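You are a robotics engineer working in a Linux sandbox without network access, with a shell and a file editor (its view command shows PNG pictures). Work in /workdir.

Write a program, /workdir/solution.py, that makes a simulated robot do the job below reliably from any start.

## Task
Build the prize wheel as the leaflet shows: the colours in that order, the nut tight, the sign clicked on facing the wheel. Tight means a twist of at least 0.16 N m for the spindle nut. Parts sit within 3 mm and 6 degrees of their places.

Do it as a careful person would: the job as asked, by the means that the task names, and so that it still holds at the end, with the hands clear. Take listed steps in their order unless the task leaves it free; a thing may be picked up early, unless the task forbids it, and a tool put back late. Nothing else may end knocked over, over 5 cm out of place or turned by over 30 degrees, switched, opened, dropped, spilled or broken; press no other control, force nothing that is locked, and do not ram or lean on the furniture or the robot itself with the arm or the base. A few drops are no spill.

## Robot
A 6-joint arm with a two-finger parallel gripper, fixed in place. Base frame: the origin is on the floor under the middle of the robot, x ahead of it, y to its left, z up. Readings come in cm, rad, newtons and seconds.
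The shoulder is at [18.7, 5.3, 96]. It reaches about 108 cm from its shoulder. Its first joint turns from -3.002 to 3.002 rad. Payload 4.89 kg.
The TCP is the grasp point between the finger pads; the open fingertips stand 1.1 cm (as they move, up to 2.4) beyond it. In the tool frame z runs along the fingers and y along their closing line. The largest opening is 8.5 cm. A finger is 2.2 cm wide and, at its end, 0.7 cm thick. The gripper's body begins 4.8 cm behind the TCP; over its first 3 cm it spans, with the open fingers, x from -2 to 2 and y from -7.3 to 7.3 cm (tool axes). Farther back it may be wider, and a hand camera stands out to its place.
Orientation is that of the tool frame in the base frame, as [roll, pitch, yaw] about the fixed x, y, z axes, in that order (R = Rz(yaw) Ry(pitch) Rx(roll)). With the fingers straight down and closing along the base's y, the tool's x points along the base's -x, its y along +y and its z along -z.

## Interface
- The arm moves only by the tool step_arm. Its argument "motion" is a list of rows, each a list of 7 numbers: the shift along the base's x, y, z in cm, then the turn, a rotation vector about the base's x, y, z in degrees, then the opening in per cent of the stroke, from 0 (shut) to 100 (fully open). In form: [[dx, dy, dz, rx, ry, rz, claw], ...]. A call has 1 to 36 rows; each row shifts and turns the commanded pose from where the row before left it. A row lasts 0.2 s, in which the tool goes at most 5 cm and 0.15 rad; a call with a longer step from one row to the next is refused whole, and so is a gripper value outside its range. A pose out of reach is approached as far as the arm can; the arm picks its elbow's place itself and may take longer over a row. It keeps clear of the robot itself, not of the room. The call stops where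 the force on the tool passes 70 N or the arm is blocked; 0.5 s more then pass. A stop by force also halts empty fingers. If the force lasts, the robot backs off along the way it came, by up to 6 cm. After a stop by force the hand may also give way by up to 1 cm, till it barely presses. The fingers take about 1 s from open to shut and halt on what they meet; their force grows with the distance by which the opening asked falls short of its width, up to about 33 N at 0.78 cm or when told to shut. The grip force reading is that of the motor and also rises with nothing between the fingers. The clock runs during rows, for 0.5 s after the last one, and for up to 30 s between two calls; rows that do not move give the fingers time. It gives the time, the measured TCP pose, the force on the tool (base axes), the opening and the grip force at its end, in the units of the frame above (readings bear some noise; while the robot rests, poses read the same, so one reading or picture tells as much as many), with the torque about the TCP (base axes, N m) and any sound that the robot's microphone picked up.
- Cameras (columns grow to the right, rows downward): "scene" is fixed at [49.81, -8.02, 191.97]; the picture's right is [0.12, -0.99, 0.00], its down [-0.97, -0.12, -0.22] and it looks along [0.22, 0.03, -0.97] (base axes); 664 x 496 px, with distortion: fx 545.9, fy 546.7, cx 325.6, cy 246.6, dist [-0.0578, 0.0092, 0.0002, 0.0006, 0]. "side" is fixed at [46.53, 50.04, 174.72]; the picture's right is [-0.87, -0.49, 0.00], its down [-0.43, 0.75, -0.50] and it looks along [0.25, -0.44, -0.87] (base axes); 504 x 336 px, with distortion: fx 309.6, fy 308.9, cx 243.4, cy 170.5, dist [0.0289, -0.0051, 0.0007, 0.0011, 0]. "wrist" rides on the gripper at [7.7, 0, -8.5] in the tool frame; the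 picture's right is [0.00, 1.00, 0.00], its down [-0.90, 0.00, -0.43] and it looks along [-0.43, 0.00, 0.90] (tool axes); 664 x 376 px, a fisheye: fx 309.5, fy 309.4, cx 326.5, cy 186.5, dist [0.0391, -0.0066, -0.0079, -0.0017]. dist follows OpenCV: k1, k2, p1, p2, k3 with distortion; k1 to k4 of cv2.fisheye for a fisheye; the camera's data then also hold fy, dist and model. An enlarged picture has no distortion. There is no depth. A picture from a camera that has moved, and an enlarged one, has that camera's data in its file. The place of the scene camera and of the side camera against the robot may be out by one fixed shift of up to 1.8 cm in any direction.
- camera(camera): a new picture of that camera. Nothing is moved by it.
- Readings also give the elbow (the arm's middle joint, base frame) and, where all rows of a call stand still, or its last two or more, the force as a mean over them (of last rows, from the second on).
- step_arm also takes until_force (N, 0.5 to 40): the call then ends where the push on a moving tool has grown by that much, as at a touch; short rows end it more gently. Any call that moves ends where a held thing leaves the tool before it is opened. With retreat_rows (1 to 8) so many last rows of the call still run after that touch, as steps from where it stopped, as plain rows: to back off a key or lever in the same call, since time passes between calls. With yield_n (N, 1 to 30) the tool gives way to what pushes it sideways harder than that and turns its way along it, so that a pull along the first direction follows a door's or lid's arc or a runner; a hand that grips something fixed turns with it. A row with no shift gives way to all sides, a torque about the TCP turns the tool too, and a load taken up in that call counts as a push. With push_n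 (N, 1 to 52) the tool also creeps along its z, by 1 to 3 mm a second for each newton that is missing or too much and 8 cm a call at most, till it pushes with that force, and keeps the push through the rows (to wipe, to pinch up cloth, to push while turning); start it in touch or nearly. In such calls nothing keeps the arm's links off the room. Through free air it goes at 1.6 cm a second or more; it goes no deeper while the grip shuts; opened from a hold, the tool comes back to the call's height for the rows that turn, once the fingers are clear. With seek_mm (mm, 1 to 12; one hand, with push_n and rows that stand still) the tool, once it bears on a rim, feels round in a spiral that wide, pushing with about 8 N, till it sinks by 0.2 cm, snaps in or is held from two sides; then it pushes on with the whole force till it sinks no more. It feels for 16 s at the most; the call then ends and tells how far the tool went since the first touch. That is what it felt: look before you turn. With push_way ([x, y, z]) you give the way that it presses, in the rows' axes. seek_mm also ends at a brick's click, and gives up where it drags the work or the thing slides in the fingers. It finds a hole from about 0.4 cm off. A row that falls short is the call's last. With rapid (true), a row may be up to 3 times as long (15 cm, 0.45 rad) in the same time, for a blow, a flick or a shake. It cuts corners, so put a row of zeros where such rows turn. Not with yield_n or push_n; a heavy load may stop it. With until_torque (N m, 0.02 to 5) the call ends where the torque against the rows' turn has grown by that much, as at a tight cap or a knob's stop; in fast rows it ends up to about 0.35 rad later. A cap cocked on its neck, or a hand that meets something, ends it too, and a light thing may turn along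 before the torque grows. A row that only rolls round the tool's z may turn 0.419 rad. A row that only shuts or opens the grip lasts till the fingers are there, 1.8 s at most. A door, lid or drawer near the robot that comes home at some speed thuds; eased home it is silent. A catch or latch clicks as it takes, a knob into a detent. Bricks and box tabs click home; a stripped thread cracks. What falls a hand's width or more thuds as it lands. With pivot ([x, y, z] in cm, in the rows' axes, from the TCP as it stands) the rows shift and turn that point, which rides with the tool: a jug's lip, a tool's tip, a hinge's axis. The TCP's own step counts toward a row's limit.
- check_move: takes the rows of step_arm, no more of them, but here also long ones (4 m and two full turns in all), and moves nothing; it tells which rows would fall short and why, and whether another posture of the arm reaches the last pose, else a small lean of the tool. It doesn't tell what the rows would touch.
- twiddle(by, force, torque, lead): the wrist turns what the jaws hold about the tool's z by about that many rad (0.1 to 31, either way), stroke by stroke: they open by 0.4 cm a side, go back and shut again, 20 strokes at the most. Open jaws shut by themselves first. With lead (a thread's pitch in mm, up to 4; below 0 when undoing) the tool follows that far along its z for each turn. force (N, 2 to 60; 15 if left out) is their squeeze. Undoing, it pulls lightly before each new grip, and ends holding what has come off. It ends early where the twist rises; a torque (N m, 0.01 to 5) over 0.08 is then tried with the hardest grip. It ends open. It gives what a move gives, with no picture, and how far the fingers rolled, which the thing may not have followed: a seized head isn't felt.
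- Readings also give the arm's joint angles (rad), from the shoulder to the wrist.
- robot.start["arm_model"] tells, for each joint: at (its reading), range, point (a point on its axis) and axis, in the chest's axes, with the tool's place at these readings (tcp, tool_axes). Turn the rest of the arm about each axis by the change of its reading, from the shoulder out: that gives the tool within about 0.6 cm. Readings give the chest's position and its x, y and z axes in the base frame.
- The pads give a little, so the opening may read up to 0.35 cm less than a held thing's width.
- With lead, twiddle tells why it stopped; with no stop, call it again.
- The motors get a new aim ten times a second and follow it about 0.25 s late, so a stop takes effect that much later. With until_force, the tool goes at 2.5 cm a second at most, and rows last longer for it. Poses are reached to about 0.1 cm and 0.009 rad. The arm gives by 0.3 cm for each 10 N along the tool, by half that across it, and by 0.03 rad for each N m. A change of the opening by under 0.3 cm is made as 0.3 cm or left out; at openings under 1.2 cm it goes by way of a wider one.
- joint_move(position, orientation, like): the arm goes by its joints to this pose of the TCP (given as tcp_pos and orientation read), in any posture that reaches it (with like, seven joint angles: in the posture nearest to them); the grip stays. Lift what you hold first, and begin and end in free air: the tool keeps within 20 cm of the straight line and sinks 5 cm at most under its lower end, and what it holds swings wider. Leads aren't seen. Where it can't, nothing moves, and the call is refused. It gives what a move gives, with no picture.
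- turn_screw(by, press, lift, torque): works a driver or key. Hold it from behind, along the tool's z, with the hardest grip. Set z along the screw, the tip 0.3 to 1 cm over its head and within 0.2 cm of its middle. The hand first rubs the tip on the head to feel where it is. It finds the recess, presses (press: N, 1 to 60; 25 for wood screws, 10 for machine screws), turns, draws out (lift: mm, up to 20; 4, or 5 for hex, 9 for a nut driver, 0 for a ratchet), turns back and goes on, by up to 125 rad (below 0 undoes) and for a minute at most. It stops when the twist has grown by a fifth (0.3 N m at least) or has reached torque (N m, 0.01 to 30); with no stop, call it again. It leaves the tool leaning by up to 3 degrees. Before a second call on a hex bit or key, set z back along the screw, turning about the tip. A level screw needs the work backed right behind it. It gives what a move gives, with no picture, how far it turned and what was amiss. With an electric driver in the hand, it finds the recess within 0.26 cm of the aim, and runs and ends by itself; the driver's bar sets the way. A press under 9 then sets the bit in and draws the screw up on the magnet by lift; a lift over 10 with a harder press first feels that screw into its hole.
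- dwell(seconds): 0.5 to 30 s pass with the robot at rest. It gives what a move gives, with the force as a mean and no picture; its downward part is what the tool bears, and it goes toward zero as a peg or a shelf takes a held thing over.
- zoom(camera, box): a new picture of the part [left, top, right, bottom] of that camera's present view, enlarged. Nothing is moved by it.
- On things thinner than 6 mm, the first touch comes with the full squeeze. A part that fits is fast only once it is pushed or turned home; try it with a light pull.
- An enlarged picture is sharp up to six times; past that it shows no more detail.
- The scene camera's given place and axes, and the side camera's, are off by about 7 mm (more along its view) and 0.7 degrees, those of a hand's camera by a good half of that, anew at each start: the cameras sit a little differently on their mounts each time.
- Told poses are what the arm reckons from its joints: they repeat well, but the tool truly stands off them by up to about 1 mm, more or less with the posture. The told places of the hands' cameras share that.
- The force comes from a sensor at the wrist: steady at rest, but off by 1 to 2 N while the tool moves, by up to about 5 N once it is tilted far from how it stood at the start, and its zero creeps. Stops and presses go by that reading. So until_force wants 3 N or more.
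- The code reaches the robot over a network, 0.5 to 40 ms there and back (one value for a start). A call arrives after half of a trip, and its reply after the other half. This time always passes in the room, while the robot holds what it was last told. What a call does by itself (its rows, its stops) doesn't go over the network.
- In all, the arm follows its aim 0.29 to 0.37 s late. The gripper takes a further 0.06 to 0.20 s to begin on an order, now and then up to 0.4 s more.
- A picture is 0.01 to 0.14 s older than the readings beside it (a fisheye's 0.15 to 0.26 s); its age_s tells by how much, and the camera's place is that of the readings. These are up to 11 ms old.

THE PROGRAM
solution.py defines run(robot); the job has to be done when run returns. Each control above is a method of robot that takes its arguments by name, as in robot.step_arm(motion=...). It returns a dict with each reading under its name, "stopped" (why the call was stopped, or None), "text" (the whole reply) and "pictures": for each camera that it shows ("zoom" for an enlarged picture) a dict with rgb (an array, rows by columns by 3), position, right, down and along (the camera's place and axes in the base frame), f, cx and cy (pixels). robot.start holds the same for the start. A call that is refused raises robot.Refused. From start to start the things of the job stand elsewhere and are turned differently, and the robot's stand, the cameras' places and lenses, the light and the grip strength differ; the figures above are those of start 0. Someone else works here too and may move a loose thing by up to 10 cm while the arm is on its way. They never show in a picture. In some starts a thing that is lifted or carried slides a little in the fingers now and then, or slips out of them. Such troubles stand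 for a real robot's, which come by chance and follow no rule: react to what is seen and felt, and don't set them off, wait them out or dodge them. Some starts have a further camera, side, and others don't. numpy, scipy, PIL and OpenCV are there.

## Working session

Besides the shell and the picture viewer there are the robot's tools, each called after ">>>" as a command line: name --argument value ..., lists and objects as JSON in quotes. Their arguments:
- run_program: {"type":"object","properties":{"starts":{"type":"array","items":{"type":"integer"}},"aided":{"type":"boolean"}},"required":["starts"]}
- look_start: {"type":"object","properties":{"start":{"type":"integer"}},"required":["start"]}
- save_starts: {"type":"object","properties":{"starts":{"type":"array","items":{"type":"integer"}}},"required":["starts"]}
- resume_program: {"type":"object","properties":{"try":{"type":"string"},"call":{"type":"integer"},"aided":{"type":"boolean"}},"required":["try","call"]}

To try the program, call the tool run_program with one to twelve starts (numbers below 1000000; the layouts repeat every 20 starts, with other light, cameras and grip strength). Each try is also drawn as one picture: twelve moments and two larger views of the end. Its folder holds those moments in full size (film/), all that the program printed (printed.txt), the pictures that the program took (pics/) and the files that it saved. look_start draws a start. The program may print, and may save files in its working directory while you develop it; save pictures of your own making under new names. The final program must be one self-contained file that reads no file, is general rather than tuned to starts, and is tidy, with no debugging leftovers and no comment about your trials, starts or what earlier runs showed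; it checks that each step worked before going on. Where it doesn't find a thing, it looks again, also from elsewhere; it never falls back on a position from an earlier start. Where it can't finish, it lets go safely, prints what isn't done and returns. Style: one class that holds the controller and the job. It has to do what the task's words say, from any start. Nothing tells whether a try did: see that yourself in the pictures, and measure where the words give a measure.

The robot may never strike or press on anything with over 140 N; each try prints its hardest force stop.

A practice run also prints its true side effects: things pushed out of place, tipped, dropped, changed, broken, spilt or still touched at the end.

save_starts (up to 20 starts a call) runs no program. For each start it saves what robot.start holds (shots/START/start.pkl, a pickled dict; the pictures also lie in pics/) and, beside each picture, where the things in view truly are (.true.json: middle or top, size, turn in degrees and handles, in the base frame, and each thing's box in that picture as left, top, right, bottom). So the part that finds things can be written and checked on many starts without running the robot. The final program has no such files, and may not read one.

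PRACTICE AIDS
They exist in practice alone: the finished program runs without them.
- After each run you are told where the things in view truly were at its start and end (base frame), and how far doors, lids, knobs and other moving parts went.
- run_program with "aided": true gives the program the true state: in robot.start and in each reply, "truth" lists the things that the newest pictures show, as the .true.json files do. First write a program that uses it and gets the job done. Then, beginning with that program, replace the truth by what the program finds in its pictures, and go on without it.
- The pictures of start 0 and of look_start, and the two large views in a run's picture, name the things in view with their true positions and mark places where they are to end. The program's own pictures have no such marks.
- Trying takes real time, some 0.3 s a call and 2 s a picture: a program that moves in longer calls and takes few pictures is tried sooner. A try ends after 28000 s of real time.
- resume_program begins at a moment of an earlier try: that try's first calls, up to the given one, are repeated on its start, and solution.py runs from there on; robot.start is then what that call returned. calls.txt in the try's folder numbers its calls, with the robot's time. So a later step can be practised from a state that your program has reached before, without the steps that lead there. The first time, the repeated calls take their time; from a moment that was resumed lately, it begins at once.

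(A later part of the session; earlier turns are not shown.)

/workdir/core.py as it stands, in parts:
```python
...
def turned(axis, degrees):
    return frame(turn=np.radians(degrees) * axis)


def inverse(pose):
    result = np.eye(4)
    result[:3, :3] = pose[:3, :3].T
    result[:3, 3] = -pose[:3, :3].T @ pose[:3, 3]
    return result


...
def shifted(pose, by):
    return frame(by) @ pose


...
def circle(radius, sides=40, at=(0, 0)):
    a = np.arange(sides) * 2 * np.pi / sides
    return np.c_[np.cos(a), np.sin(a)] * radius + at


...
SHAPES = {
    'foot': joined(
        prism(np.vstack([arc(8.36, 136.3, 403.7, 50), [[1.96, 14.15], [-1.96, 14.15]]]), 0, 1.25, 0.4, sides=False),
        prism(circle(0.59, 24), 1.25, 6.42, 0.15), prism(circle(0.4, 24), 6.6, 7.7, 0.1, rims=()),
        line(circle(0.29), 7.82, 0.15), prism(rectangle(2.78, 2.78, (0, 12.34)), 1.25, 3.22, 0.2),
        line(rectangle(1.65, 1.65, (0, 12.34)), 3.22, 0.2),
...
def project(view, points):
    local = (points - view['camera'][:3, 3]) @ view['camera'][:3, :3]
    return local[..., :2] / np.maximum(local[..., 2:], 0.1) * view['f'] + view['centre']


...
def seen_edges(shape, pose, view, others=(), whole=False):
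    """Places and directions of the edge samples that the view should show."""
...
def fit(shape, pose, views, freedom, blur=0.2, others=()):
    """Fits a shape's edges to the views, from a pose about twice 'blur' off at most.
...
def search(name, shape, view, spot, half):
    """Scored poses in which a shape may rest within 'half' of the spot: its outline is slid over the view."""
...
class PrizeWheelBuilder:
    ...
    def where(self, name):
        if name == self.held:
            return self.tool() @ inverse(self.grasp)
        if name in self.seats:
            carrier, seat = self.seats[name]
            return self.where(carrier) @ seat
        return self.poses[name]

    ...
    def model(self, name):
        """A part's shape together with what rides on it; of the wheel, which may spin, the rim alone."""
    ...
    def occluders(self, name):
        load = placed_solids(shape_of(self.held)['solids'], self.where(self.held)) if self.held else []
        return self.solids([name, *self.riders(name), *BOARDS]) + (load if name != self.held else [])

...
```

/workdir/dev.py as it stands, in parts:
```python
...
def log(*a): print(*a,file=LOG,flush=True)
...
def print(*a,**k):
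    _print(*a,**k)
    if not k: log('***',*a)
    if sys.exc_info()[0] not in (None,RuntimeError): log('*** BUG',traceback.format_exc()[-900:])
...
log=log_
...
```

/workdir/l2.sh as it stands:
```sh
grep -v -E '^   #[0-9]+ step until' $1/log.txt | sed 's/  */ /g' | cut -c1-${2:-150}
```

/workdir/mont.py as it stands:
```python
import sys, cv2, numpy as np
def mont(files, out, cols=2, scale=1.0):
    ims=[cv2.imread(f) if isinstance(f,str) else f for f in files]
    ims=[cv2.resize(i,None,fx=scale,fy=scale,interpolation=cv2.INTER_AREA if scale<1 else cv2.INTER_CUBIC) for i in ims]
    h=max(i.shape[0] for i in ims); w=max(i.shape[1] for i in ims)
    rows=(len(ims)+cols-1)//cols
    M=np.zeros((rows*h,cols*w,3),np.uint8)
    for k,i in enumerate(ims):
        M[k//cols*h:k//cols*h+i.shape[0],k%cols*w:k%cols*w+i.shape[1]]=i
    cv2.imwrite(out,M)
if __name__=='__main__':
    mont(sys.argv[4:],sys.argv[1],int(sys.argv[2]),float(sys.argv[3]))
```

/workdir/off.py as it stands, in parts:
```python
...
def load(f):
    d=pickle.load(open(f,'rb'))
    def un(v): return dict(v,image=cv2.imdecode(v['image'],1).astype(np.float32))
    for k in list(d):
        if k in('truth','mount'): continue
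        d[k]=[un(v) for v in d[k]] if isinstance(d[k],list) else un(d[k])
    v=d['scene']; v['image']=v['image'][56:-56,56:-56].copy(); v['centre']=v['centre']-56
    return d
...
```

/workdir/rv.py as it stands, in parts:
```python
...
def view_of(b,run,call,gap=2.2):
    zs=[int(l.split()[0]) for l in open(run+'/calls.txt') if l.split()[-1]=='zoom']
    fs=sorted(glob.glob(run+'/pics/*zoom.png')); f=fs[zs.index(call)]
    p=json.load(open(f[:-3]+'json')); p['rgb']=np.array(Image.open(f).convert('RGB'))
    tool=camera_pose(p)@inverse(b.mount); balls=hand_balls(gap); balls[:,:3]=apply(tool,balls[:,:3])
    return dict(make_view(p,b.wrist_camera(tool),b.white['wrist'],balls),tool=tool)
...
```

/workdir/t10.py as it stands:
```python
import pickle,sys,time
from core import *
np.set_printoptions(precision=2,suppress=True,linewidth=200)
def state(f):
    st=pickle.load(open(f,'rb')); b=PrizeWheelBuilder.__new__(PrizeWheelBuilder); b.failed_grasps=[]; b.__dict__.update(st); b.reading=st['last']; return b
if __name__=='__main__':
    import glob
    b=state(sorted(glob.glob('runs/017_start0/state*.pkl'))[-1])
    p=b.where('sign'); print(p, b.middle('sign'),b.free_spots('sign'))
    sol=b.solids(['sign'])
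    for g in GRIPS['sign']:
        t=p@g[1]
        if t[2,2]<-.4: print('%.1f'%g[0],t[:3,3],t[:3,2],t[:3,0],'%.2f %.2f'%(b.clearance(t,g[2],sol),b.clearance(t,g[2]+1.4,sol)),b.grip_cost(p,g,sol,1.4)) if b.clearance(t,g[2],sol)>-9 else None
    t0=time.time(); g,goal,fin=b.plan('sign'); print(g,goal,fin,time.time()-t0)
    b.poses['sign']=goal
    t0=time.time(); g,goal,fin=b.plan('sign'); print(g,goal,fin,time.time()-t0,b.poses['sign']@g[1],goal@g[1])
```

>>> run_program --starts '[41,44,45,50]' --aided true

```text
start 41: the program ran to its end; ended at 2642 s after 918 calls; force stops 0; side effects: none; picture: runs/035_start41/film.png
truly, at the start (base frame, cm): prize wheel foot middle [66.4, 0.4, 78.9], turned -91.0 degrees; bearing collar middle [61.7, 51.1, 75.8], turned 115.0 degrees; spinning wheel middle [63.4, 27.3, 77.4], turned -86.0 degrees; red prize wedge middle [60.2, -31.2, 77.3], turned -90.0 degrees; white prize wedge middle [68.0, -13.9, 76.4], turned 95.0 degrees; blue prize wedge middle [47.8, -24.6, 77.3], turned 36.0 degrees; yellow prize wedge middle [84.1, -38.0, 76.4], turned 142.0 degrees; green prize wedge middle [50.9, -48.1, 76.4], turned 155.0 degrees; pink prize wedge middle [70.2, -31.2, 77.3], turned -90.0 degrees; black prize wedge middle [47.0, -9.3, 76.4], turned -99.0 degrees; orange prize wedge middle [45.0, 6.3, 76.4], turned 10.0 degrees; hub cover middle [45.2, 39.5, 76.6], turned 166.0 degrees; pointer post middle [52.7, 18.2, 80.2], turned -86.0 degrees; pointer arrow middle [61.4, -39.4, 76.5], turned 89.0 degrees; spindle nut middle [65.0, 44.7, 75.7], turned 106.0 degrees; prize wheel sign middle [75.9, 41.5, 76.2], turned 2.0 degrees
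truly, at the end (base frame, cm): prize wheel foot middle [66.3, 0.4, 78.9], turned -91.0 degrees; bearing collar middle [63.5, 0.4, 77.0], turned 20.0 degrees; spinning wheel middle [63.4, 0.5, 79.3], turned -91.0 degrees; red prize wedge middle [69.0, 0.4, 79.8], turned -91.0 degrees; white prize wedge middle [67.3, -3.6, 79.8], turned -136.0 degrees; blue prize wedge middle [63.3, -5.2, 79.8], turned 179.0 degrees; yellow prize wedge middle [59.3, -3.5, 79.8], turned 134.0 degrees; green prize wedge middle [57.7, 0.6, 79.8], turned 89.0 degrees; pink prize wedge middle [59.4, 4.6, 79.8], turned 44.0 degrees; black prize wedge middle [63.5, 6.1, 79.8], turned -1.0 degrees; orange prize wedge middle [67.4, 4.4, 79.8], turned -46.0 degrees; hub cover middle [63.4, 0.5, 80.4], turned 171.0 degrees; pointer post middle [75.8, 0.2, 80.5], turned -91.0 degrees; pointer arrow middle [73.9, 0.2, 82.8], turned -91.0 degrees; spindle nut middle [63.4, 0.4, 82.4], turned 179.0 degrees; prize wheel sign middle [75.8, 0.2, 86.4], turned -91.0 degrees
Setback: the collar has slipped out of the fingers.
Setback: the wheel has slipped out of the fingers.
Setback: the red has slipped out of the fingers.
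Setback: the yellow has been moved.
Setback: the yellow has slipped out of the fingers.
Setback: the black has slipped out of the fingers.
Setback: there is no way to grip the cover.
Setback: there is no way to grip the cover.
Setback: there is no way to grip the cover.
Setback: there is no way to grip the cover.
Setback: there is no way to grip the cover.
Setback: the cover has slipped out of the fingers.
Setback: the nut has slipped out of the fingers.
Setback: the post does not go into its place.
Setback: the arrow has slipped out of the fingers.
Setback: the sign has slipped out of the fingers.
The prize wheel is built.

start 44: the program ran to its end; ended at 527 s after 273 calls; force stops 0; side effects: none; picture: runs/035_start44/film.png
truly, at the start (base frame, cm): prize wheel foot middle [62.9, 1.9, 78.9], turned 1.0 degrees; bearing collar middle [46.4, 9.8, 75.8], turned -87.0 degrees; spinning wheel middle [58.3, 29.7, 77.4], turned -90.0 degrees; red prize wedge middle [54.7, -33.7, 77.3], turned -82.0 degrees; white prize wedge middle [67.8, -17.4, 77.1], turned 179.0 degrees; blue prize wedge middle [40.7, -11.6, 76.4], turned 49.0 degrees; yellow prize wedge middle [65.1, -38.8, 77.3], turned -87.0 degrees; green prize wedge middle [44.0, -51.5, 76.4], turned -84.0 degrees; pink prize wedge middle [64.7, -30.9, 77.3], turned -87.0 degrees; black prize wedge middle [54.2, -23.5, 77.3], turned -87.0 degrees; orange prize wedge middle [42.5, -25.8, 77.3], turned -2.0 degrees; hub cover middle [42.7, 42.1, 76.9], turned -55.0 degrees; pointer post middle [47.0, 21.4, 80.2], turned -90.0 degrees; pointer arrow middle [44.4, -38.4, 76.5], turned -120.0 degrees; spindle nut middle [50.1, -5.6, 75.7], turned 10.0 degrees; prize wheel sign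 middle [66.0, 43.8, 76.3], turned -179.0 degrees
truly, at the end (base frame, cm): prize wheel foot middle [62.9, 1.9, 78.9], turned 1.0 degrees; bearing collar middle [62.9, -1.0, 77.0], turned -113.0 degrees; spinning wheel middle [62.9, -1.1, 79.3], turned -133.0 degrees; red prize wedge middle [54.7, -33.7, 77.3], turned -82.0 degrees; white prize wedge middle [67.8, -17.4, 77.1], turned 179.0 degrees; blue prize wedge middle [40.7, -11.6, 76.4], turned 49.0 degrees; yellow prize wedge middle [65.1, -38.8, 77.3], turned -87.0 degrees; green prize wedge middle [44.0, -51.5, 76.4], turned -84.0 degrees; pink prize wedge middle [64.7, -30.9, 77.3], turned -87.0 degrees; black prize wedge middle [54.2, -23.5, 77.3], turned -87.0 degrees; orange prize wedge middle [42.5, -25.8, 77.3], turned -2.0 degrees; hub cover middle [42.7, 42.1, 76.9], turned -55.0 degrees; pointer post middle [47.0, 21.4, 80.2], turned -90.0 degrees; pointer arrow middle [44.4, -38.4, 76.5], turned -120.0 degrees; spindle nut middle [50.1, -5.6, 75.7], turned 10.0 degrees; prize wheel sign middle [66.0, 43.8, 76.3], turned -179.0 degrees
Setback: the collar has slipped out of the fingers.
Setback: the wheel has slipped out of the fingers.
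Setback: the wheel has slipped out of the fingers.
Setback: the wheel has slipped out of the fingers.
Not done: not fitted: wheel, red, white, blue, yellow, green, pink, black, orange, cover, nut, post, arrow, sign.

start 45: the program ran to its end; ended at 1714 s after 608 calls; force stops 0; side effects: prize wheel nut on the floor; picture: runs/035_start45/film.png
truly, at the start (base frame, cm): prize wheel foot middle [71.0, -4.8, 78.9], turned -177.0 degrees; bearing collar middle [56.3, 51.1, 75.8], turned -156.0 degrees; spinning wheel middle [68.3, 29.7, 77.4], turned -90.0 degrees; red prize wedge middle [65.1, -35.2, 77.3], turned -96.0 degrees; white prize wedge middle [75.2, -23.3, 77.3], turned -90.0 degrees; blue prize wedge middle [55.2, -31.2, 77.3], turned -90.0 degrees; yellow prize wedge middle [98.6, -26.6, 76.4], turned 79.0 degrees; green prize wedge middle [64.2, -50.6, 76.4], turned 34.0 degrees; pink prize wedge middle [88.2, -25.8, 76.4], turned -5.0 degrees; black prize wedge middle [55.1, -6.2, 76.4], turned 159.0 degrees; orange prize wedge middle [55.2, -23.3, 77.3], turned -90.0 degrees; hub cover middle [51.3, 31.1, 76.9], turned -178.0 degrees; pointer post middle [57.0, 21.4, 80.2], turned -90.0 degrees; pointer arrow middle [55.5, -39.1, 76.5], turned -90.0 degrees; spindle nut middle [49.3, 23.5, 75.9], turned 165.0 degrees; prize wheel sign middle [79.7, 13.8, 76.0], turned 164.0 degrees
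truly, at the end (base frame, cm): prize wheel foot middle [71.0, -4.8, 78.9], turned -177.0 degrees; bearing collar middle [70.8, -1.9, 77.0], turned 146.0 degrees; spinning wheel middle [70.8, -1.9, 79.3], turned -179.0 degrees; red prize wedge middle [70.9, -7.7, 79.8], turned -179.0 degrees; white prize wedge middle [66.9, -6.0, 79.8], turned 136.0 degrees; blue prize wedge middle [65.2, -2.0, 79.8], turned 90.0 degrees; yellow prize wedge middle [66.8, 2.0, 79.8], turned 46.0 degrees; green prize wedge middle [70.8, 3.7, 79.8], turned 1.0 degrees; pink prize wedge middle [74.8, 2.1, 79.8], turned -44.0 degrees; black prize wedge middle [76.5, -1.9, 79.8], turned -89.0 degrees; orange prize wedge middle [74.9, -6.0, 79.8], turned -134.0 degrees; hub cover middle [70.9, -1.9, 80.4], turned -157.0 degrees; pointer post middle [57.0, 21.4, 80.2], turned -90.0 degrees; pointer arrow middle [55.5, -39.1, 76.5], turned -90.0 degrees; spindle nut middle [43.3, -52.9, 1.3], turned 17.0 degrees; prize wheel sign middle [79.8, 13.5, 76.0], turned 164.0 degrees
Setback: the collar has slipped out of the fingers.
Setback: the wheel has slipped out of the fingers.
Setback: the white has slipped out of the fingers.
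Setback: the yellow has slipped out of the fingers.
Setback: the pink has slipped out of the fingers.
Setback: the cover has slipped out of the fingers.
Setback: the nut has slipped out of the fingers.
Setback: there is no way to grip the nut.
Setback: there is no way to grip the nut.
Setback: the fingers did not get round the nut.
Setback: there is no way to grip the nut.
Setback: there is no way to grip the nut.
Setback: there is no way to grip the nut.
Setback: there is no way to grip the nut.
Setback: there is no way to grip the nut.
Setback: there is no way to grip the nut.
Setback: the nut has been moved.
Setback: there is no way to grip the nut.
Setback: there is no way to grip the nut.
Setback: there is no way to grip the nut.
Not done: not fitted: nut, post, arrow, sign.

start 50: the program ran to its end; ended at 1829 s after 565 calls; force stops 0; side effects: none; picture: runs/035_start50/film.png
truly, at the start (base frame, cm): prize wheel foot middle [66.2, -3.9, 78.9], turned -89.0 degrees; bearing collar middle [60.2, 45.8, 75.8], turned 166.0 degrees; spinning wheel middle [63.3, 24.7, 77.4], turned -90.0 degrees; red prize wedge middle [60.2, -36.2, 77.3], turned -90.0 degrees; white prize wedge middle [89.5, -36.3, 76.4], turned 108.0 degrees; blue prize wedge middle [50.2, -36.2, 77.3], turned -90.0 degrees; yellow prize wedge middle [70.2, -44.1, 77.3], turned -90.0 degrees; green prize wedge middle [60.2, -44.1, 77.3], turned -90.0 degrees; pink prize wedge middle [70.2, -36.2, 77.3], turned -90.0 degrees; black prize wedge middle [47.3, 1.4, 76.4], turned -108.0 degrees; orange prize wedge middle [47.3, -15.7, 76.4], turned 62.0 degrees; hub cover middle [45.9, 12.3, 76.5], turned -15.0 degrees; pointer post middle [52.0, 16.4, 80.2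], turned -90.0 degrees; pointer arrow middle [59.7, -55.1, 75.6], turned 62.0 degrees; spindle nut middle [61.4, 40.9, 75.7], turned 178.0 degrees; prize wheel sign middle [81.4, 36.0, 76.0], turned 49.0 degrees
truly, at the end (base frame, cm): prize wheel foot middle [66.2, -3.9, 78.9], turned -89.0 degrees; bearing collar middle [63.3, -3.9, 77.0], turned 43.0 degrees; spinning wheel middle [63.3, -3.9, 79.3], turned -90.0 degrees; red prize wedge middle [69.0, -4.0, 79.8], turned -90.0 degrees; white prize wedge middle [67.3, -8.0, 79.8], turned -135.0 degrees; blue prize wedge middle [63.3, -9.6, 79.8], turned 180.0 degrees; yellow prize wedge middle [59.3, -7.9, 79.8], turned 135.0 degrees; green prize wedge middle [57.7, -3.9, 79.8], turned 90.0 degrees; pink prize wedge middle [59.3, 0.1, 79.8], turned 45.0 degrees; black prize wedge middle [63.3, 1.7, 79.8], turned 0.0 degrees; orange prize wedge middle [67.4, 0.1, 79.8], turned -45.0 degrees; hub cover middle [63.3, -3.9, 80.4], turned -65.0 degrees; pointer post middle [55.9, -22.6, 75.8], turned -96.0 degrees; pointer arrow middle [59.7, -55.1, 75.6], turned 62.0 degrees; spindle nut middle [63.3, -3.9, 82.4], turned -149.0 degrees; prize wheel sign middle [81.4, 36.0, 76.0], turned 49.0 degrees
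Setback: the collar has slipped out of the fingers.
Setback: the wheel has slipped out of the fingers.
Setback: the wheel has slipped out of the fingers.
Setback: the green has slipped out of the fingers.
Setback: the cover has slipped out of the fingers.
Setback: the nut has been moved.
Setback: the nut has slipped out of the fingers.
Setback: the post has slipped out of the fingers.
Setback: the post has slipped out of the fingers.
Setback: there is no way to grip the post.
Setback: there is no way to grip the post.
Setback: there is no way to grip the post.
Setback: there is no way to grip the post.
Setback: there is no way to grip the post.
Setback: there is no way to grip the post.
Setback: there is no way to grip the post.
Setback: there is no way to grip the post.
Setback: there is no way to grip the post.
Setback: there is no way to grip the post.
Setback: there is no way to grip the post.
Setback: there is no way to grip the post.
Not done: not fitted: post, arrow, sign.
```

```bash
cd /workdir; bash l2.sh runs/035_start44 170 | sed -n '/DROP wheel/,$p' | head -42; echo; bash l2.sh runs/035_start45 170 | sed -n '/DROP nut/,$p' | head -24
```

```text
*** DROP wheel [62.1 21.1 81.4] 9/19
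*** Setback: the wheel has slipped out of the fingers.
#94 step wheel t=198
 #98 hunt wheel True err [ 0.05 -0.18 0.1 ] tilt 7.7/7 17s
 #102 located wheel 0.87 [62.1 21.1 78.6] err [-0. -0.07 0.05] tilt 7.0/7 
 #109 step p [64.59 15.58 85.54] f [-0.6 0.2 0. ] gap 0.0 | stopped in row 12: the held thing left the tool; the commanded pose is now the measured one
*** Setback: the wheel has slipped out of the fingers.
#110 step wheel t=240
 #114 hunt wheel True err [-0.03 -0.19 -0.12] tilt 9.9/10 10s
 #118 located wheel 0.78 [64. 16.6 79. ] err [-0.01 -0.09 -0.06] tilt 9.6/10 
 #125 step p [66.23 11.83 87.94] f [-0.2 0.4 -0.3] gap 0.0 | stopped in row 17: the held thing left the tool; the commanded pose is now the measured one
*** Setback: the wheel has slipped out of the fingers.
#126 step wheel t=282
 #130 hunt wheel True err [-0.01 -0.15 -0.03] tilt 12.6/13 11s
 #134 located wheel 0.84 [65.8 12.4 79.3] err [-0.07 -0.08 0.05] tilt 12.6/13 
 #142 load wheel [0.55 0.91] moved [ 0.08 -0.03 -0.01] [-1.1 -0.3 -0.2] err [ 0.03 -0.05 0.01] tilt 1.1/1
 #143 track foot True [0.8] moved [-0.35 -0.12 -0. ] [0. 0. 0.] err [-0.27 -0.23 -0.11] tilt 0.0/0
 #147 step push_n=10 seek_mm=3 p [62.61 -1.2 85.39] f [ 0.8 0.4 -3. ] gap 3.12 | the tool went since the first touch: [0.06, 0.11, -1.2] stopped in row 3: it sank and bea
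 #149 step push_n=10 seek_mm=3 p [62.92 -1.18 81.61] f [-0.5 0.5 -2.1] gap 3.07 | the tool went since the first touch: [0.31, -0.01, -3.79] stopped in row 3: it sank and 
 #149 pushed wheel True short 0.10
#151 step wheel t=343
 #155 located wheel 0.74 [62.9 -1.1 79.3] err [ 0.04 -0.14 -0. ] tilt 0.2/0 aside 0.34 above 0.07 turn 0.2
 seat wheel [0.48 0.76] before [0.34 0.07 0.21] after [0.34 0.07 0.21]
 #161 pushed wheel True short 0.12
#163 step wheel t=363
 #167 located wheel 0.80 [62.9 -1.2 79.3] err [ 0.02 -0.08 0.02] tilt 0.2/0 aside 0.31 above 0.10 turn 0.2
 seat wheel [0.47 0.81] before [0.31 0.1 0.16] after [0.31 0.1 0.16]
 #173 pushed wheel True short 0.11
#175 step wheel t=380
 #179 located wheel 0.81 [62.9 -1.2 79.3] err [ 0.01 -0.08 0.01] tilt 0.2/0 aside 0.31 above 0.08 turn 0.1
 seat wheel [0.47 0.82] before [0.31 0.08 0.14] after [0.31 0.08 0.14]
 #185 pushed wheel True short 0.10
#187 step wheel t=397
 #191 located wheel 0.81 [62.9 -1.2 79.3] err [ 0. -0.07 0.01] tilt 0.2/0 aside 0.30 above 0.09 turn 0.2
 seat wheel [0.47 0.82] before [0.3 0.09 0.16] after [0.3 0.09 0.16]
 #197 pushed wheel True short 0.12
#199 step wheel t=414
 #203 located wheel 0.73 [62.9 -1.2 79.3] err [ 0.01 -0.07 -0.01] tilt 0.2/0 aside 0.31 above 0.06 turn 0.2
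 seat wheel [0.45 0.76] before [0.31 0.06 0.16] after [0.31 0.06 0.16]
 #209 pushed wheel True short 0.10
#211 step wheel t=432
 #215 located wheel 0.69 [62.9 -1.2 79.3] err [ 0.01 -0.07 -0.02] tilt 0.1/0 aside 0.30 above 0.05 turn 0.1

*** DROP nut [50.7 22. 79.9] 2/19
 #391 step p [50.14 21.93 81.96] f [ 0.4 0. -0.9] gap 0.0 | heard: thud
*** Setback: the nut has slipped out of the fingers.
#392 step nut t=847
 #396 hunt nut True err [17.36 71.1 74.07] tilt 96.1/90 9s
 #402 recognise nut True [50.68 21.99 76.79] 12 err [-4.49 71.56 74.97] tilt 67.4/90
 #408 hunt nut False err [ 7.38 74.89 75.49] tilt 14.8/90 11s
 #412 hunt nut False err [ 7.38 74.89 75.49] tilt 14.8/90 11s
 #425 recognise nut True [ 72.12 -15.33 76.31] 3 err [30.08 38.49 75.02] tilt 87.1/90
 #427 located nut 0.63 [ 73.6 -14.2 74.8] err [30.28 38.71 73.53] tilt 86.8/90 
*** Setback: there is no way to grip the nut.
#428 step nut t=968
 #432 hunt nut True err [30.18 38.39 74.99] tilt 89.1/90 8s
 #436 located nut 0.62 [ 73.3 -14.7 75. ] err [29.97 38.18 73.66] tilt 89.3/90 
*** Setback: there is no way to grip the nut.
#437 step nut t=1021
 #441 hunt nut True err [28.28 38.16 79.1 ] tilt 59.9/90 8s
 #447 recognise nut True [ 73.27 -14.72 74.96] 12 err [25.81 38.99 75.03] tilt 81.1/90
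 #453 hunt nut True err [24.75 40.56 75.51] tilt 103.2/90 8s
 #461 hunt nut True err [25.8 40.74 78.15] tilt 95.7/90 12s
 #465 located nut 0.67 [ 69.2 -12.1 79.9] err [25.94 40.79 78.62] tilt 91.5/90 
 plan nut False price 3.44 width 2.71 tool tilt 56 -> 36 4.3s [ 53.74 -22.06 75.93]
 #468 refit nut True [0.51 0.67 0.36] err [25.83 40.79 79.15] tilt 90.1/90
*** Setback: the fingers did not get round the nut.
```

```bash
cd /workdir && bash l2.sh runs/035_start50 170 | sed -n '/DROP post/,$p' | head -16; echo;  bash l2.sh runs/035_start50 170 | sed -n '/DROP wheel/,/step red/p' | head -12; echo; bash l2.sh runs/035_start41 170 | sed -n '/step cover/,/DROP nut/p' | grep -v -E "hunt|step cover" | head -24;  bash l2.sh runs/035_start41 170 | sed -n '/step post/,/step arrow/p' | cut -c1-140 | head -40
```

```text
*** DROP post [71.6 1.3 86.9] 13/18
*** Setback: the post has slipped out of the fingers.
#440 step post t=1072
 #444 hunt post True err [ 0.04 0.02 -0.22] tilt 89.9/90 21s
 #448 located post 0.75 [79.4 -1.7 75.8] err [-0.01 0.09 -0.04] tilt 89.5/90 
 plan post False price 2.96 width 1.56 tool tilt 24 -> 66 1.5s [ 51.31 -29.83 75.88]
 #455 step p [ 55.08 -26.39 80.67] f [ 0.7 -4.3 2.3] gap 0.0 | stopped in row 30: the held thing left the tool; the commanded pose is now the measured one
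*** Setback: the post has slipped out of the fingers.
#456 step post t=1123
 #460 hunt post True err [ 0.06 -0. -0.17] tilt 89.1/90 19s
 #464 located post 0.66 [ 56. -22.6 75.5] err [ 0.11 -0.02 -0.26] tilt 91.4/90 
*** Setback: there is no way to grip the post.
#465 step post t=1177
 #469 hunt post True err [ 0.02 0.01 -0.22] tilt 89.7/90 13s
 #473 located post 0.68 [ 56. -22.6 75.6] err [ 0.1 -0.03 -0.21] tilt 90.4/90 
*** Setback: there is no way to grip the post.

*** DROP wheel [67.6 15.2 79.9] 6/17
*** Setback: the wheel has slipped out of the fingers.
#93 step wheel t=196
 #97 hunt wheel True err [ 0.02 -0.01 -0.07] tilt 0.2/0 16s
 #101 located wheel 0.97 [67.6 15.2 77.4] err [ 0.04 0.02 -0.04] tilt 0.2/0 
*** Setback: the wheel has slipped out of the fingers.
#108 step wheel t=234
 #112 hunt wheel True err [ 0.01 0.01 -0.1 ] tilt 0.1/0 10s
 #116 located wheel 0.96 [67.6 15.3 77.4] err [ 0.03 0.03 -0.03] tilt 0.2/0 
 #124 load wheel [0.81 0.88] moved [ 0.03 -0. -0.01] [ 0. -0. -0.] err [ 0.05 -0.01 -0.03] tilt 0.3/0
 #125 track foot True [0.81] moved [ 0.02 -0. 0. ] [ 0. 0. -0.] err [ 0.02 0.08 -0.07] tilt 0.0/0
 #127 pushed wheel True short 0.00

 #363 recognise cover True [ 65.74 -48. 77.42] 12 err [ 27.16 -83.79 0.35] tilt 98.1/14
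 #390 recognise cover True [70.68 -5.78 77.42] 3 err [ 24.2 -45.13 4.82] tilt 90.2/14
 #394 recognise cover True [ 65.86 -55.14 77.42] 3 err [ 21.97 -94.67 0.9 ] tilt 81.7/14
 #399 recognise cover True [65.92 55.91 77.42] 3 err [21.96 15.58 0.81] tilt 82.5/14
 #403 recognise cover False [62.78 10.98 77.42] 3 err [ 20.54 -87.5 0.82] tilt 83.3/14
 #405 recognise cover True [73.05 4.62 77.42] 3 err [ 29.32 -36.63 0.9 ] tilt 89.4/14
 #407 located cover 0.71 [75.2 2.5 73.8] err [ 29.98 -36.99 -2.84] tilt 88.2/14 
*** Setback: there is no way to grip the cover.
 #418 recognise cover True [75.18 2.51 73.76] 12 err [ 29.82 -36.81 -2.8 ] tilt 92.1/14
 #420 located cover 0.67 [75. 2.7 73.5] err [ 29.83 -36.8 -3.09] tilt 92.2/14 
*** Setback: there is no way to grip the cover.
 #431 recognise cover True [75.03 2.7 73.51] 12 err [ 29.83 -36.8 -3.07] tilt 91.9/14
 #433 located cover 0.67 [75.2 2.6 73.4] err [ 30.04 -36.91 -3.2 ] tilt 88.1/14 
*** Setback: there is no way to grip the cover.
 #440 recognise cover True [75.24 2.59 73.4 ] 12 err [ 29.79 -36.77 -3.11] tilt 91.8/14
 #442 located cover 0.61 [75. 2.7 73.3] err [ 29.77 -36.75 -3.27] tilt 91.7/14 
*** Setback: there is no way to grip the cover.
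 #451 located cover 0.60 [86.1 1.5 78.5] err [ 40.91 -38.04 1.85] tilt 92.1/14 
*** Setback: there is no way to grip the cover.
 #465 recognise cover True [ 65.87 -55.11 77.42] 3 err [ 21.97 -94.65 0.84] tilt 81.8/14
 #470 recognise cover True [65.92 55.92 77.42] 3 err [21.97 16.58 0.74] tilt 82.5/14
 #474 recognise cover True [62.37 10.99 77.42] 3 err [ 15.07 -28.63 0.88] tilt 83.3/14
 #478 recognise cover True [73.13 4.53 77.42] 3 err [ 30.03 -34.79 0.8 ] tilt 89.2/14
 #482 recognise cover True [70.75 -5.91 77.42] 3 err [ 24.26 -45.05 4.94] tilt 90.7/14
#689 step post t=1921
 #693 located post 0.78 [52.8 18.2 80. ] err [ 0.13 0.04 -0.21] tilt 1.2/0 
*** DROP post [63. 11. 86.7] 7/17
*** not dropped
 #704 load post [0.27 0.73] moved [ 0.32 -0.07 -0.4 ] [ -1.6 -10.9 -0.1] err [ 2.29 -0.08 2.15] tilt 10.6/35
 #705 track foot True [0.53] moved [-0.02 0.04 -0. ] [-0. 0. -0.] err [-0.1 0.01 -0.12] tilt 0.1/0
 #709 step push_n=12 seek_mm=3 p [76.68 -0.02 86.78] f [1. 0.8 7.6] gap 0.99 | the tool went since the first touch: [0.08, 0.06, -0.06]
 #711 step push_n=12 seek_mm=3 p [76.83 0.23 86.61] f [ 3. -0.9 8.2] gap 0.99 | the tool went since the first touch: [0.0, 0.29, -0.02]
 #712 step push_n=12 seek_mm=3 p [76.9 0.24 86.58] f [0.9 0.5 7.5] gap 0.99 | the tool went since the first touch: [0.07, 0.03, -0.02]
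 #712 pushed post False short 3.80
 #715 load post [0.33 0.77] moved [ 0.22 -0.04 -0. ] [ 1.9 -9.2 -9.4] err [ 1.67 -0.1 1.66] tilt 9.3/28
 #716 track foot True [0.57] moved [ 0.03 -0.01 -0. ] [-0. 0. 0.] err [-0.07 -0. -0.12] tilt 0.1/0
 #720 step push_n=12 seek_mm=3 p [76.42 0.04 86.54] f [1.9 3.1 5.3] gap 0.99 | the tool went since the first touch: [0.02, -0.23, -0.03]
 #722 step push_n=12 seek_mm=3 p [76.48 0.01 86.51] f [-0.8 3.7 7.4] gap 0.99 | the tool went since the first touch: [0.15, -0.02, -0.04]
 #723 step push_n=12 seek_mm=3 p [76.67 0.46 86.5 ] f [ 0.2 -1.3 7.2] gap 0.99 | the tool went since the first touch: [0.18, 0.46, -0.02]
 #723 pushed post False short 3.73
 #726 load post [0.54 0.75] moved [ 0.19 0.01 -0. ] [ 0.1 -1.7 4.3] err [1.12 0.13 1.64] tilt 1.4/14
 #727 track foot True [0.61] moved [ 0.01 -0. -0. ] [-0. 0. -0.] err [ 0.04 -0. -0.12] tilt 0.1/0
 #731 step push_n=12 seek_mm=3 p [77.51 0.66 86.27] f [ 2.4 -2.5 6.1] gap 0.99 | the tool went since the first touch: [0.87, 0.27, -0.19]
 #733 step push_n=12 seek_mm=3 p [77.42 0.65 86.28] f [4.8 0.6 7.6] gap 0.99 | the tool went since the first touch: [-0.09, -0.05, 0.0]
 #734 step push_n=12 seek_mm=3 p [77.47 0.58 86.23] f [3.2 2.6 6.2] gap 0.99 | the tool went since the first touch: [0.07, -0.06, -0.04]
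 #734 pushed post False short 3.47
 #737 load post [0.68 0.79] moved [ 0.19 -0. 0. ] [-0. 1.1 3.8] err [1.53 0.11 1.47] tilt 1.8/19
 #738 track foot True [0.57] moved [ 0.03 -0.02 -0. ] [-0. 0. 0.] err [ 0.07 -0.02 -0.13] tilt 0.1/0
 #742 step push_n=12 seek_mm=3 p [76.23 0.05 86.51] f [ 4.2 -0.4 4.7] gap 0.99 | the tool went since the first touch: [-0.1, -0.17, 0.02]
 #744 step push_n=12 seek_mm=3 p [76.03 0.06 86.55] f [ 6.7 -2.9 7.6] gap 0.99 | the tool went since the first touch: [-0.19, 0.02, 0.03]
 #745 step push_n=12 seek_mm=3 p [75.91 0.16 86.57] f [ 5.2 -3.3 4. ] gap 0.99 | the tool went since the first touch: [-0.15, 0.08, 0.03]
 #745 pushed post False short 3.84
 #748 load post [0.72 0.87] moved [-0.09 0.04 -0. ] [ 0.2 -0.9 -0.3] err [1.19 0.01 1.63] tilt 0.9/14
 #749 track foot True [0.62] moved [-0.07 -0. -0. ] [-0. 0. -0.] err [-0. -0.02 -0.13] tilt 0.2/0
 #753 step push_n=12 seek_mm=3 p [76.53 0.11 86.48] f [2.9 3.2 7.7] gap 0.99 | the tool went since the first touch: [0.11, -0.12, -0.01]
 #755 step push_n=12 seek_mm=3 p [76.6 0.03 86.46] f [0. 1.6 5.6] gap 0.99 | the tool went since the first touch: [0.18, -0.05, -0.04]
 #756 step push_n=12 seek_mm=3 p [76.88 0.38 86.42] f [-1.1 -0.4 4.9] gap 0.99 | the tool went since the first touch: [0.27, 0.36, -0.04]
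 #756 pushed post False short 3.68
*** Setback: the post does not go into its place.
#762 step post t=2267
 #766 hunt post True err [-0.04 0.01 -0.05] tilt 90.6/90 12s
 #770 located post 0.74 [54. 34.2 76.6] err [-0.06 0.06 -0.07] tilt 91.3/90 
 plan post False price 2.96 width 1.56 tool tilt 25 -> 66 1.2s [51.19 33.93 75.81]
 #778 load post [0.49 0.89] moved [-0.27 -0.03 -0.07] [0.2 1.1 4.2] err [-0.17 0.01 0.09] tilt 1.1/1
```

```bash
cd /workdir && python3 mont.py a.jpg 3 0.62 runs/035_start44/d143_track_foot.jpg runs/035_start44/d155_loc_wheel.jpg runs/035_start41/d407_loc_cover.jpg runs/035_start41/d451_loc_cover.jpg runs/035_start45/d427_loc_nut.jpg runs/035_start50/d464_loc_post.jpg; grep -E "located (cover|nut|collar|arrow|sign|post)" runs/035_start{41,50,45}/log.txt | awk '{print $4,$5}' | sort | tr '\n' ' '
```

```text
arrow 0.82 arrow 0.86 arrow 0.87 collar 0.83 collar 0.84 collar 0.85 collar 0.89 collar 0.89 collar 0.94 collar 0.97 collar 0.97 collar 0.98 cover 0.60 cover 0.61 cover 0.67 cover 0.67 cover 0.71 cover 0.75 cover 0.78 cover 0.78 cover 0.79 cover 0.88 cover 0.90 cover 0.90 cover 0.92 cover 0.94 cover 0.97 cover 0.98 nut 0.56 nut 0.58 nut 0.58 nut 0.62 nut 0.63 nut 0.63 nut 0.64 nut 0.66 nut 0.67 nut 0.69 nut 0.69 nut 0.73 nut 0.74 nut 0.76 nut 0.85 nut 0.90 nut 0.91 nut 0.91 nut 0.93 nut 0.94 nut 0.94 nut 0.94 nut 0.95 post 0.66 post 0.68 post 0.68 post 0.68 post 0.69 post 0.69 post 0.69 post 0.69 post 0.69 post 0.70 post 0.70 post 0.70 post 0.71 post 0.74 post 0.75 post 0.78 post 0.80 post 0.82 sign 0.84 sign 0.84 sign 0.86 sign 0.86 
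```

View /workdir/a.jpg

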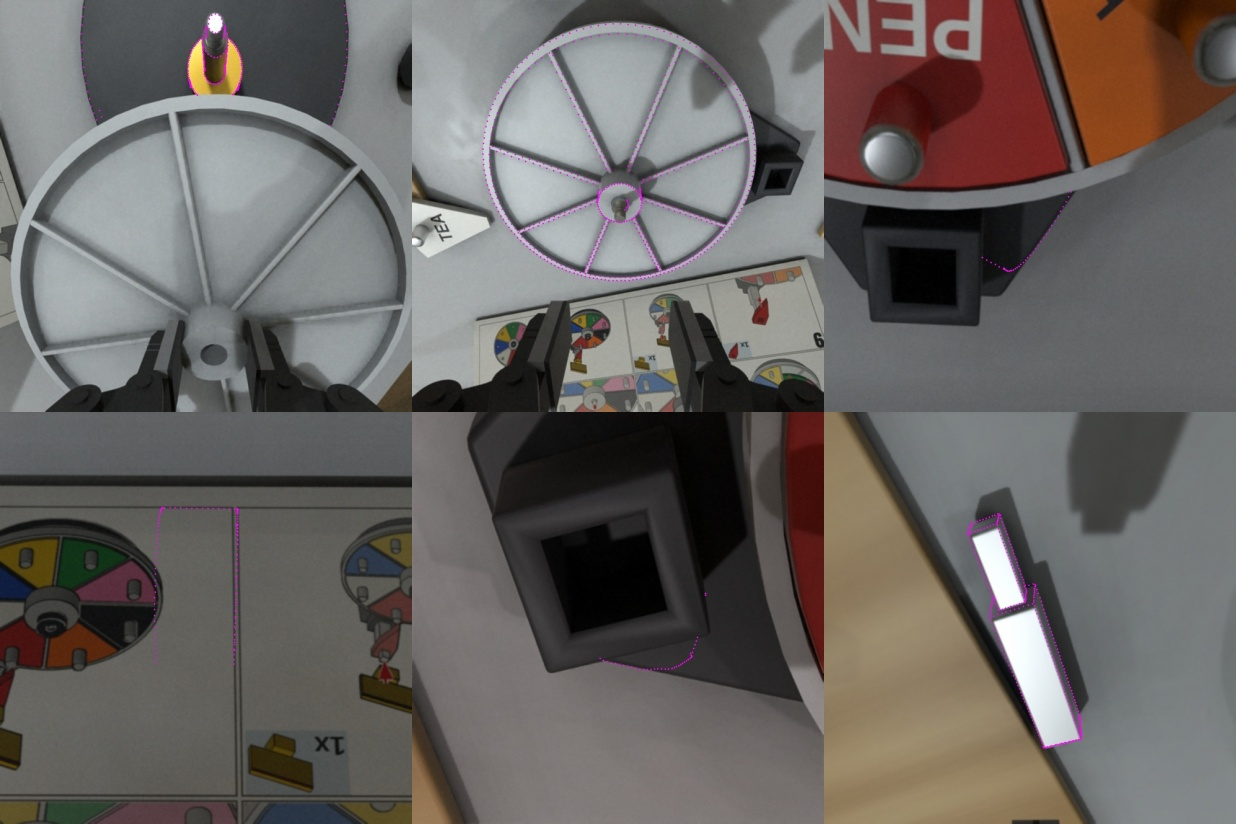

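```bash
cd /workdir && cat > t23.py <<'E'
import re,glob,numpy as np,collections
T=collections.defaultdict(list);F=collections.defaultdict(list)
for f in glob.glob('runs/03[3-9]_start*/log.txt')+glob.glob('runs/04*_start*/log.txt'):
    for l in open(f):
        m=re.search(r'located (\w+) (\S+) \[[^\]]*\] err \[([^\]]*)\] tilt (\S+)/(\d+)',l)
        if m:
            k=m[1] if m[1] in 'cover nut collar arrow sign post foot wheel'.split() else 'wedge'
            (T if np.linalg.norm(np.array(m[3].split(),float))<1 else F)[k].append((float(m[2]),int(m[5])))
for k in T: print(k,'true',sorted(T[k])[:7],'false',sorted(F[k])[-5:])
E
python3 t23.py; cat > t24.py <<'E'
from rv import *
run='runs/035_start44'; b=state(run+'/state126.pkl'); v=view_of(b,run,143,3.1); vl=view_of(b,run,142,3.1)
b.held='wheel'; t=v['tool']; b.reading=dict(b.reading,tcp_pos=t[:3,3],orientation=Rotation.from_matrix(t[:3,:3]).as_euler('xyz'))
g=shifted(turned(Z,10),t[:3,3]-[0,0,3.7]); g=max((fit(SHAPES['wheel'],g@turned(Z,a),[vl],(1,1,5,10),.4) for a in range(0,45,5)),key=lambda f:f[1][0]); print(g[1]); b.grasp=inverse(g[0])@t
shape,others,pose=b.model('foot'),b.occluders('foot'),b.where('foot')
for fr,bl in (((.3,.002,.02,3),.2),((.3,.002,.02,.01),.2),((.1,.002,.02,.01),.1),((.05,.002,.02,.01),.06),((1e-3,)*4,.02)):
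    p,s,_=fit(shape,pose,[v],fr,bl,others); print(fr,s,(p-pose)[:3,3])
for sp in range(-6,7,2):
    p,s,_=fit(shape,pose@turned(Z,sp),[v],(.3,.002,.02,3),.2,others); print(sp,s,(p-pose)[:3,3])
E
python3 t24.py
```

```text
foot true [(0.54, 0), (0.56, 0), (0.59, 0), (0.6, 0), (0.61, 0), (0.61, 0), (0.63, 0)] false []
collar true [(0.82, 0), (0.82, 0), (0.83, 0), (0.84, 0), (0.85, 0), (0.85, 0), (0.87, 0)] false []
wheel true [(0.69, 0), (0.73, 0), (0.74, 0), (0.74, 0), (0.75, 0), (0.77, 0), (0.78, 10)] false []
wedge true [(0.65, 5), (0.68, 0), (0.72, 0), (0.73, 0), (0.73, 0), (0.74, 0), (0.76, 0)] false []
cover true [(0.75, 180), (0.78, 12), (0.78, 14), (0.79, 169), (0.88, 90), (0.9, 0), (0.9, 48)] false [(0.6, 14), (0.61, 14), (0.67, 14), (0.67, 14), (0.71, 14)]
nut true [(0.63, 0), (0.85, 0), (0.9, 90), (0.91, 0), (0.91, 90), (0.93, 16), (0.94, 0)] false [(0.69, 90), (0.69, 90), (0.73, 90), (0.74, 90), (0.76, 90)]
post true [(0.66, 90), (0.68, 90), (0.68, 90), (0.68, 90), (0.69, 0), (0.69, 90), (0.69, 90)] false []
arrow true [(0.82, 3), (0.86, 0), (0.87, 0)] false []
sign true [(0.84, 0), (0.84, 90), (0.86, 0), (0.86, 103)] false []
[0.88]
(0.3, 0.002, 0.02, 3) [0.79] [-0.35 -0.12 -0.  ]
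(0.3, 0.002, 0.02, 0.01) [0.8] [-0.35 -0.12 -0.  ]
(0.1, 0.002, 0.02, 0.01) [0.24] [-0.08  0.02  0.  ]
(0.05, 0.002, 0.02, 0.01) [0.25] [-0.08  0.02  0.  ]
(0.001, 0.001, 0.001, 0.001) [0.15] [-0. -0.  0.]
-6 [0.79] [-0.35 -0.12 -0.  ]
-4 [0.79] [-0.35 -0.12 -0.  ]
-2 [0.79] [-0.35 -0.12 -0.  ]
0 [0.79] [-0.35 -0.12 -0.  ]
2 [0.77] [-0.35 -0.12 -0.  ]
4 [0.79] [-0.35 -0.12 -0.  ]
6 [0.8] [-0.35 -0.12 -0.  ]
```

```bash
cd /workdir && cat >> t24.py <<'E'
p,s,_=fit(shape,pose,[v],(.3,.002,.02,.01),.2,others)
ims=[]
for q in (pose,p):
    im=cv2.resize(v['image'].astype(np.uint8),None,fx=2,fy=2,interpolation=cv2.INTER_CUBIC)
    for x,y in project(v,seen_edges(shape,q,v,others)[0]): cv2.circle(im,(int(2*x+.5),int(2*y+.5)),1,(255,0,255),-1)
    ims.append(im[:450,:,::-1])
cv2.imwrite('a.jpg',np.vstack(ims)); print(v['camera'],v['tool'],v['f'],v['centre'])
import json
for f in sorted(glob.glob(run+'/pics/14[23]*true*')): print(f,[(t['name'],t['centre'],t['tilt']) for t in json.load(open(f))['things'] if 'foot' in t['name'] or 'collar' in t['name']])
E
python3 t24.py | tail -12; ls runs/035_start44/pics | grep -E "^14[2-3]"; grep -E "foot|collar" runs/035_start44/log.txt | head -12 | sed 's/  */ /g' | cut -c1-140
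```

```text
-2 [0.79] [-0.35 -0.12 -0.  ]
0 [0.79] [-0.35 -0.12 -0.  ]
2 [0.77] [-0.35 -0.12 -0.  ]
4 [0.79] [-0.35 -0.12 -0.  ]
6 [0.8] [-0.35 -0.12 -0.  ]
[[-0.97 -0.2  -0.1  61.46]
 [-0.23  0.88  0.42  4.17]
 [ 0.    0.43 -0.9  96.53]
 [ 0.    0.    0.    1.  ]] [[ 0.25 -0.97 -0.   59.68]
 [-0.97 -0.25 -0.   11.37]
 [ 0.    0.   -1.   88.27]
 [ 0.    0.    0.    1.  ]] 399.1 [345.7 470.8]
 #29 located foot 0.59 [62.8 1.8 78.9] err [-0.09 -0.12 -0.03] tilt 0.2/0 
#39 step collar t=61
 #44 located collar 0.94 [46.4 9.7 75.8] err [ 0.01 -0.08 -0.03] tilt 0.4/0 
 #47 refit collar True [0.95 0.94 0.5 ] err [ 0.01 -0.08 -0.03] tilt 0.5/0
*** DROP collar [56.7 3.4 79.1] 7/13
*** Setback: the collar has slipped out of the fingers.
#54 step collar t=121
 #58 hunt collar True err [-0.02 -0.1 -0.13] tilt 179.6/0 7s
 #62 located collar 0.87 [56.7 3.5 76.9] err [ 0.02 -0.01 -0.1 ] tilt 178.8/0 
 #65 refit collar True [0.89 0.82 0.58] err [ 0.03 -0.04 -0.09] tilt 1.1/0
 #70 load collar [0.51 0.92] moved [ 0.03 -0.1 0.04] [0.2 0.3 0.6] err [ 0.03 -0.12 -0.04] tilt 0.4/1
 #71 track foot True [0.64] moved [0.22 0.02 0. ] [ 0. -0. 0.3] err [ 0.08 -0.11 -0.11] tilt 0.0/0
```

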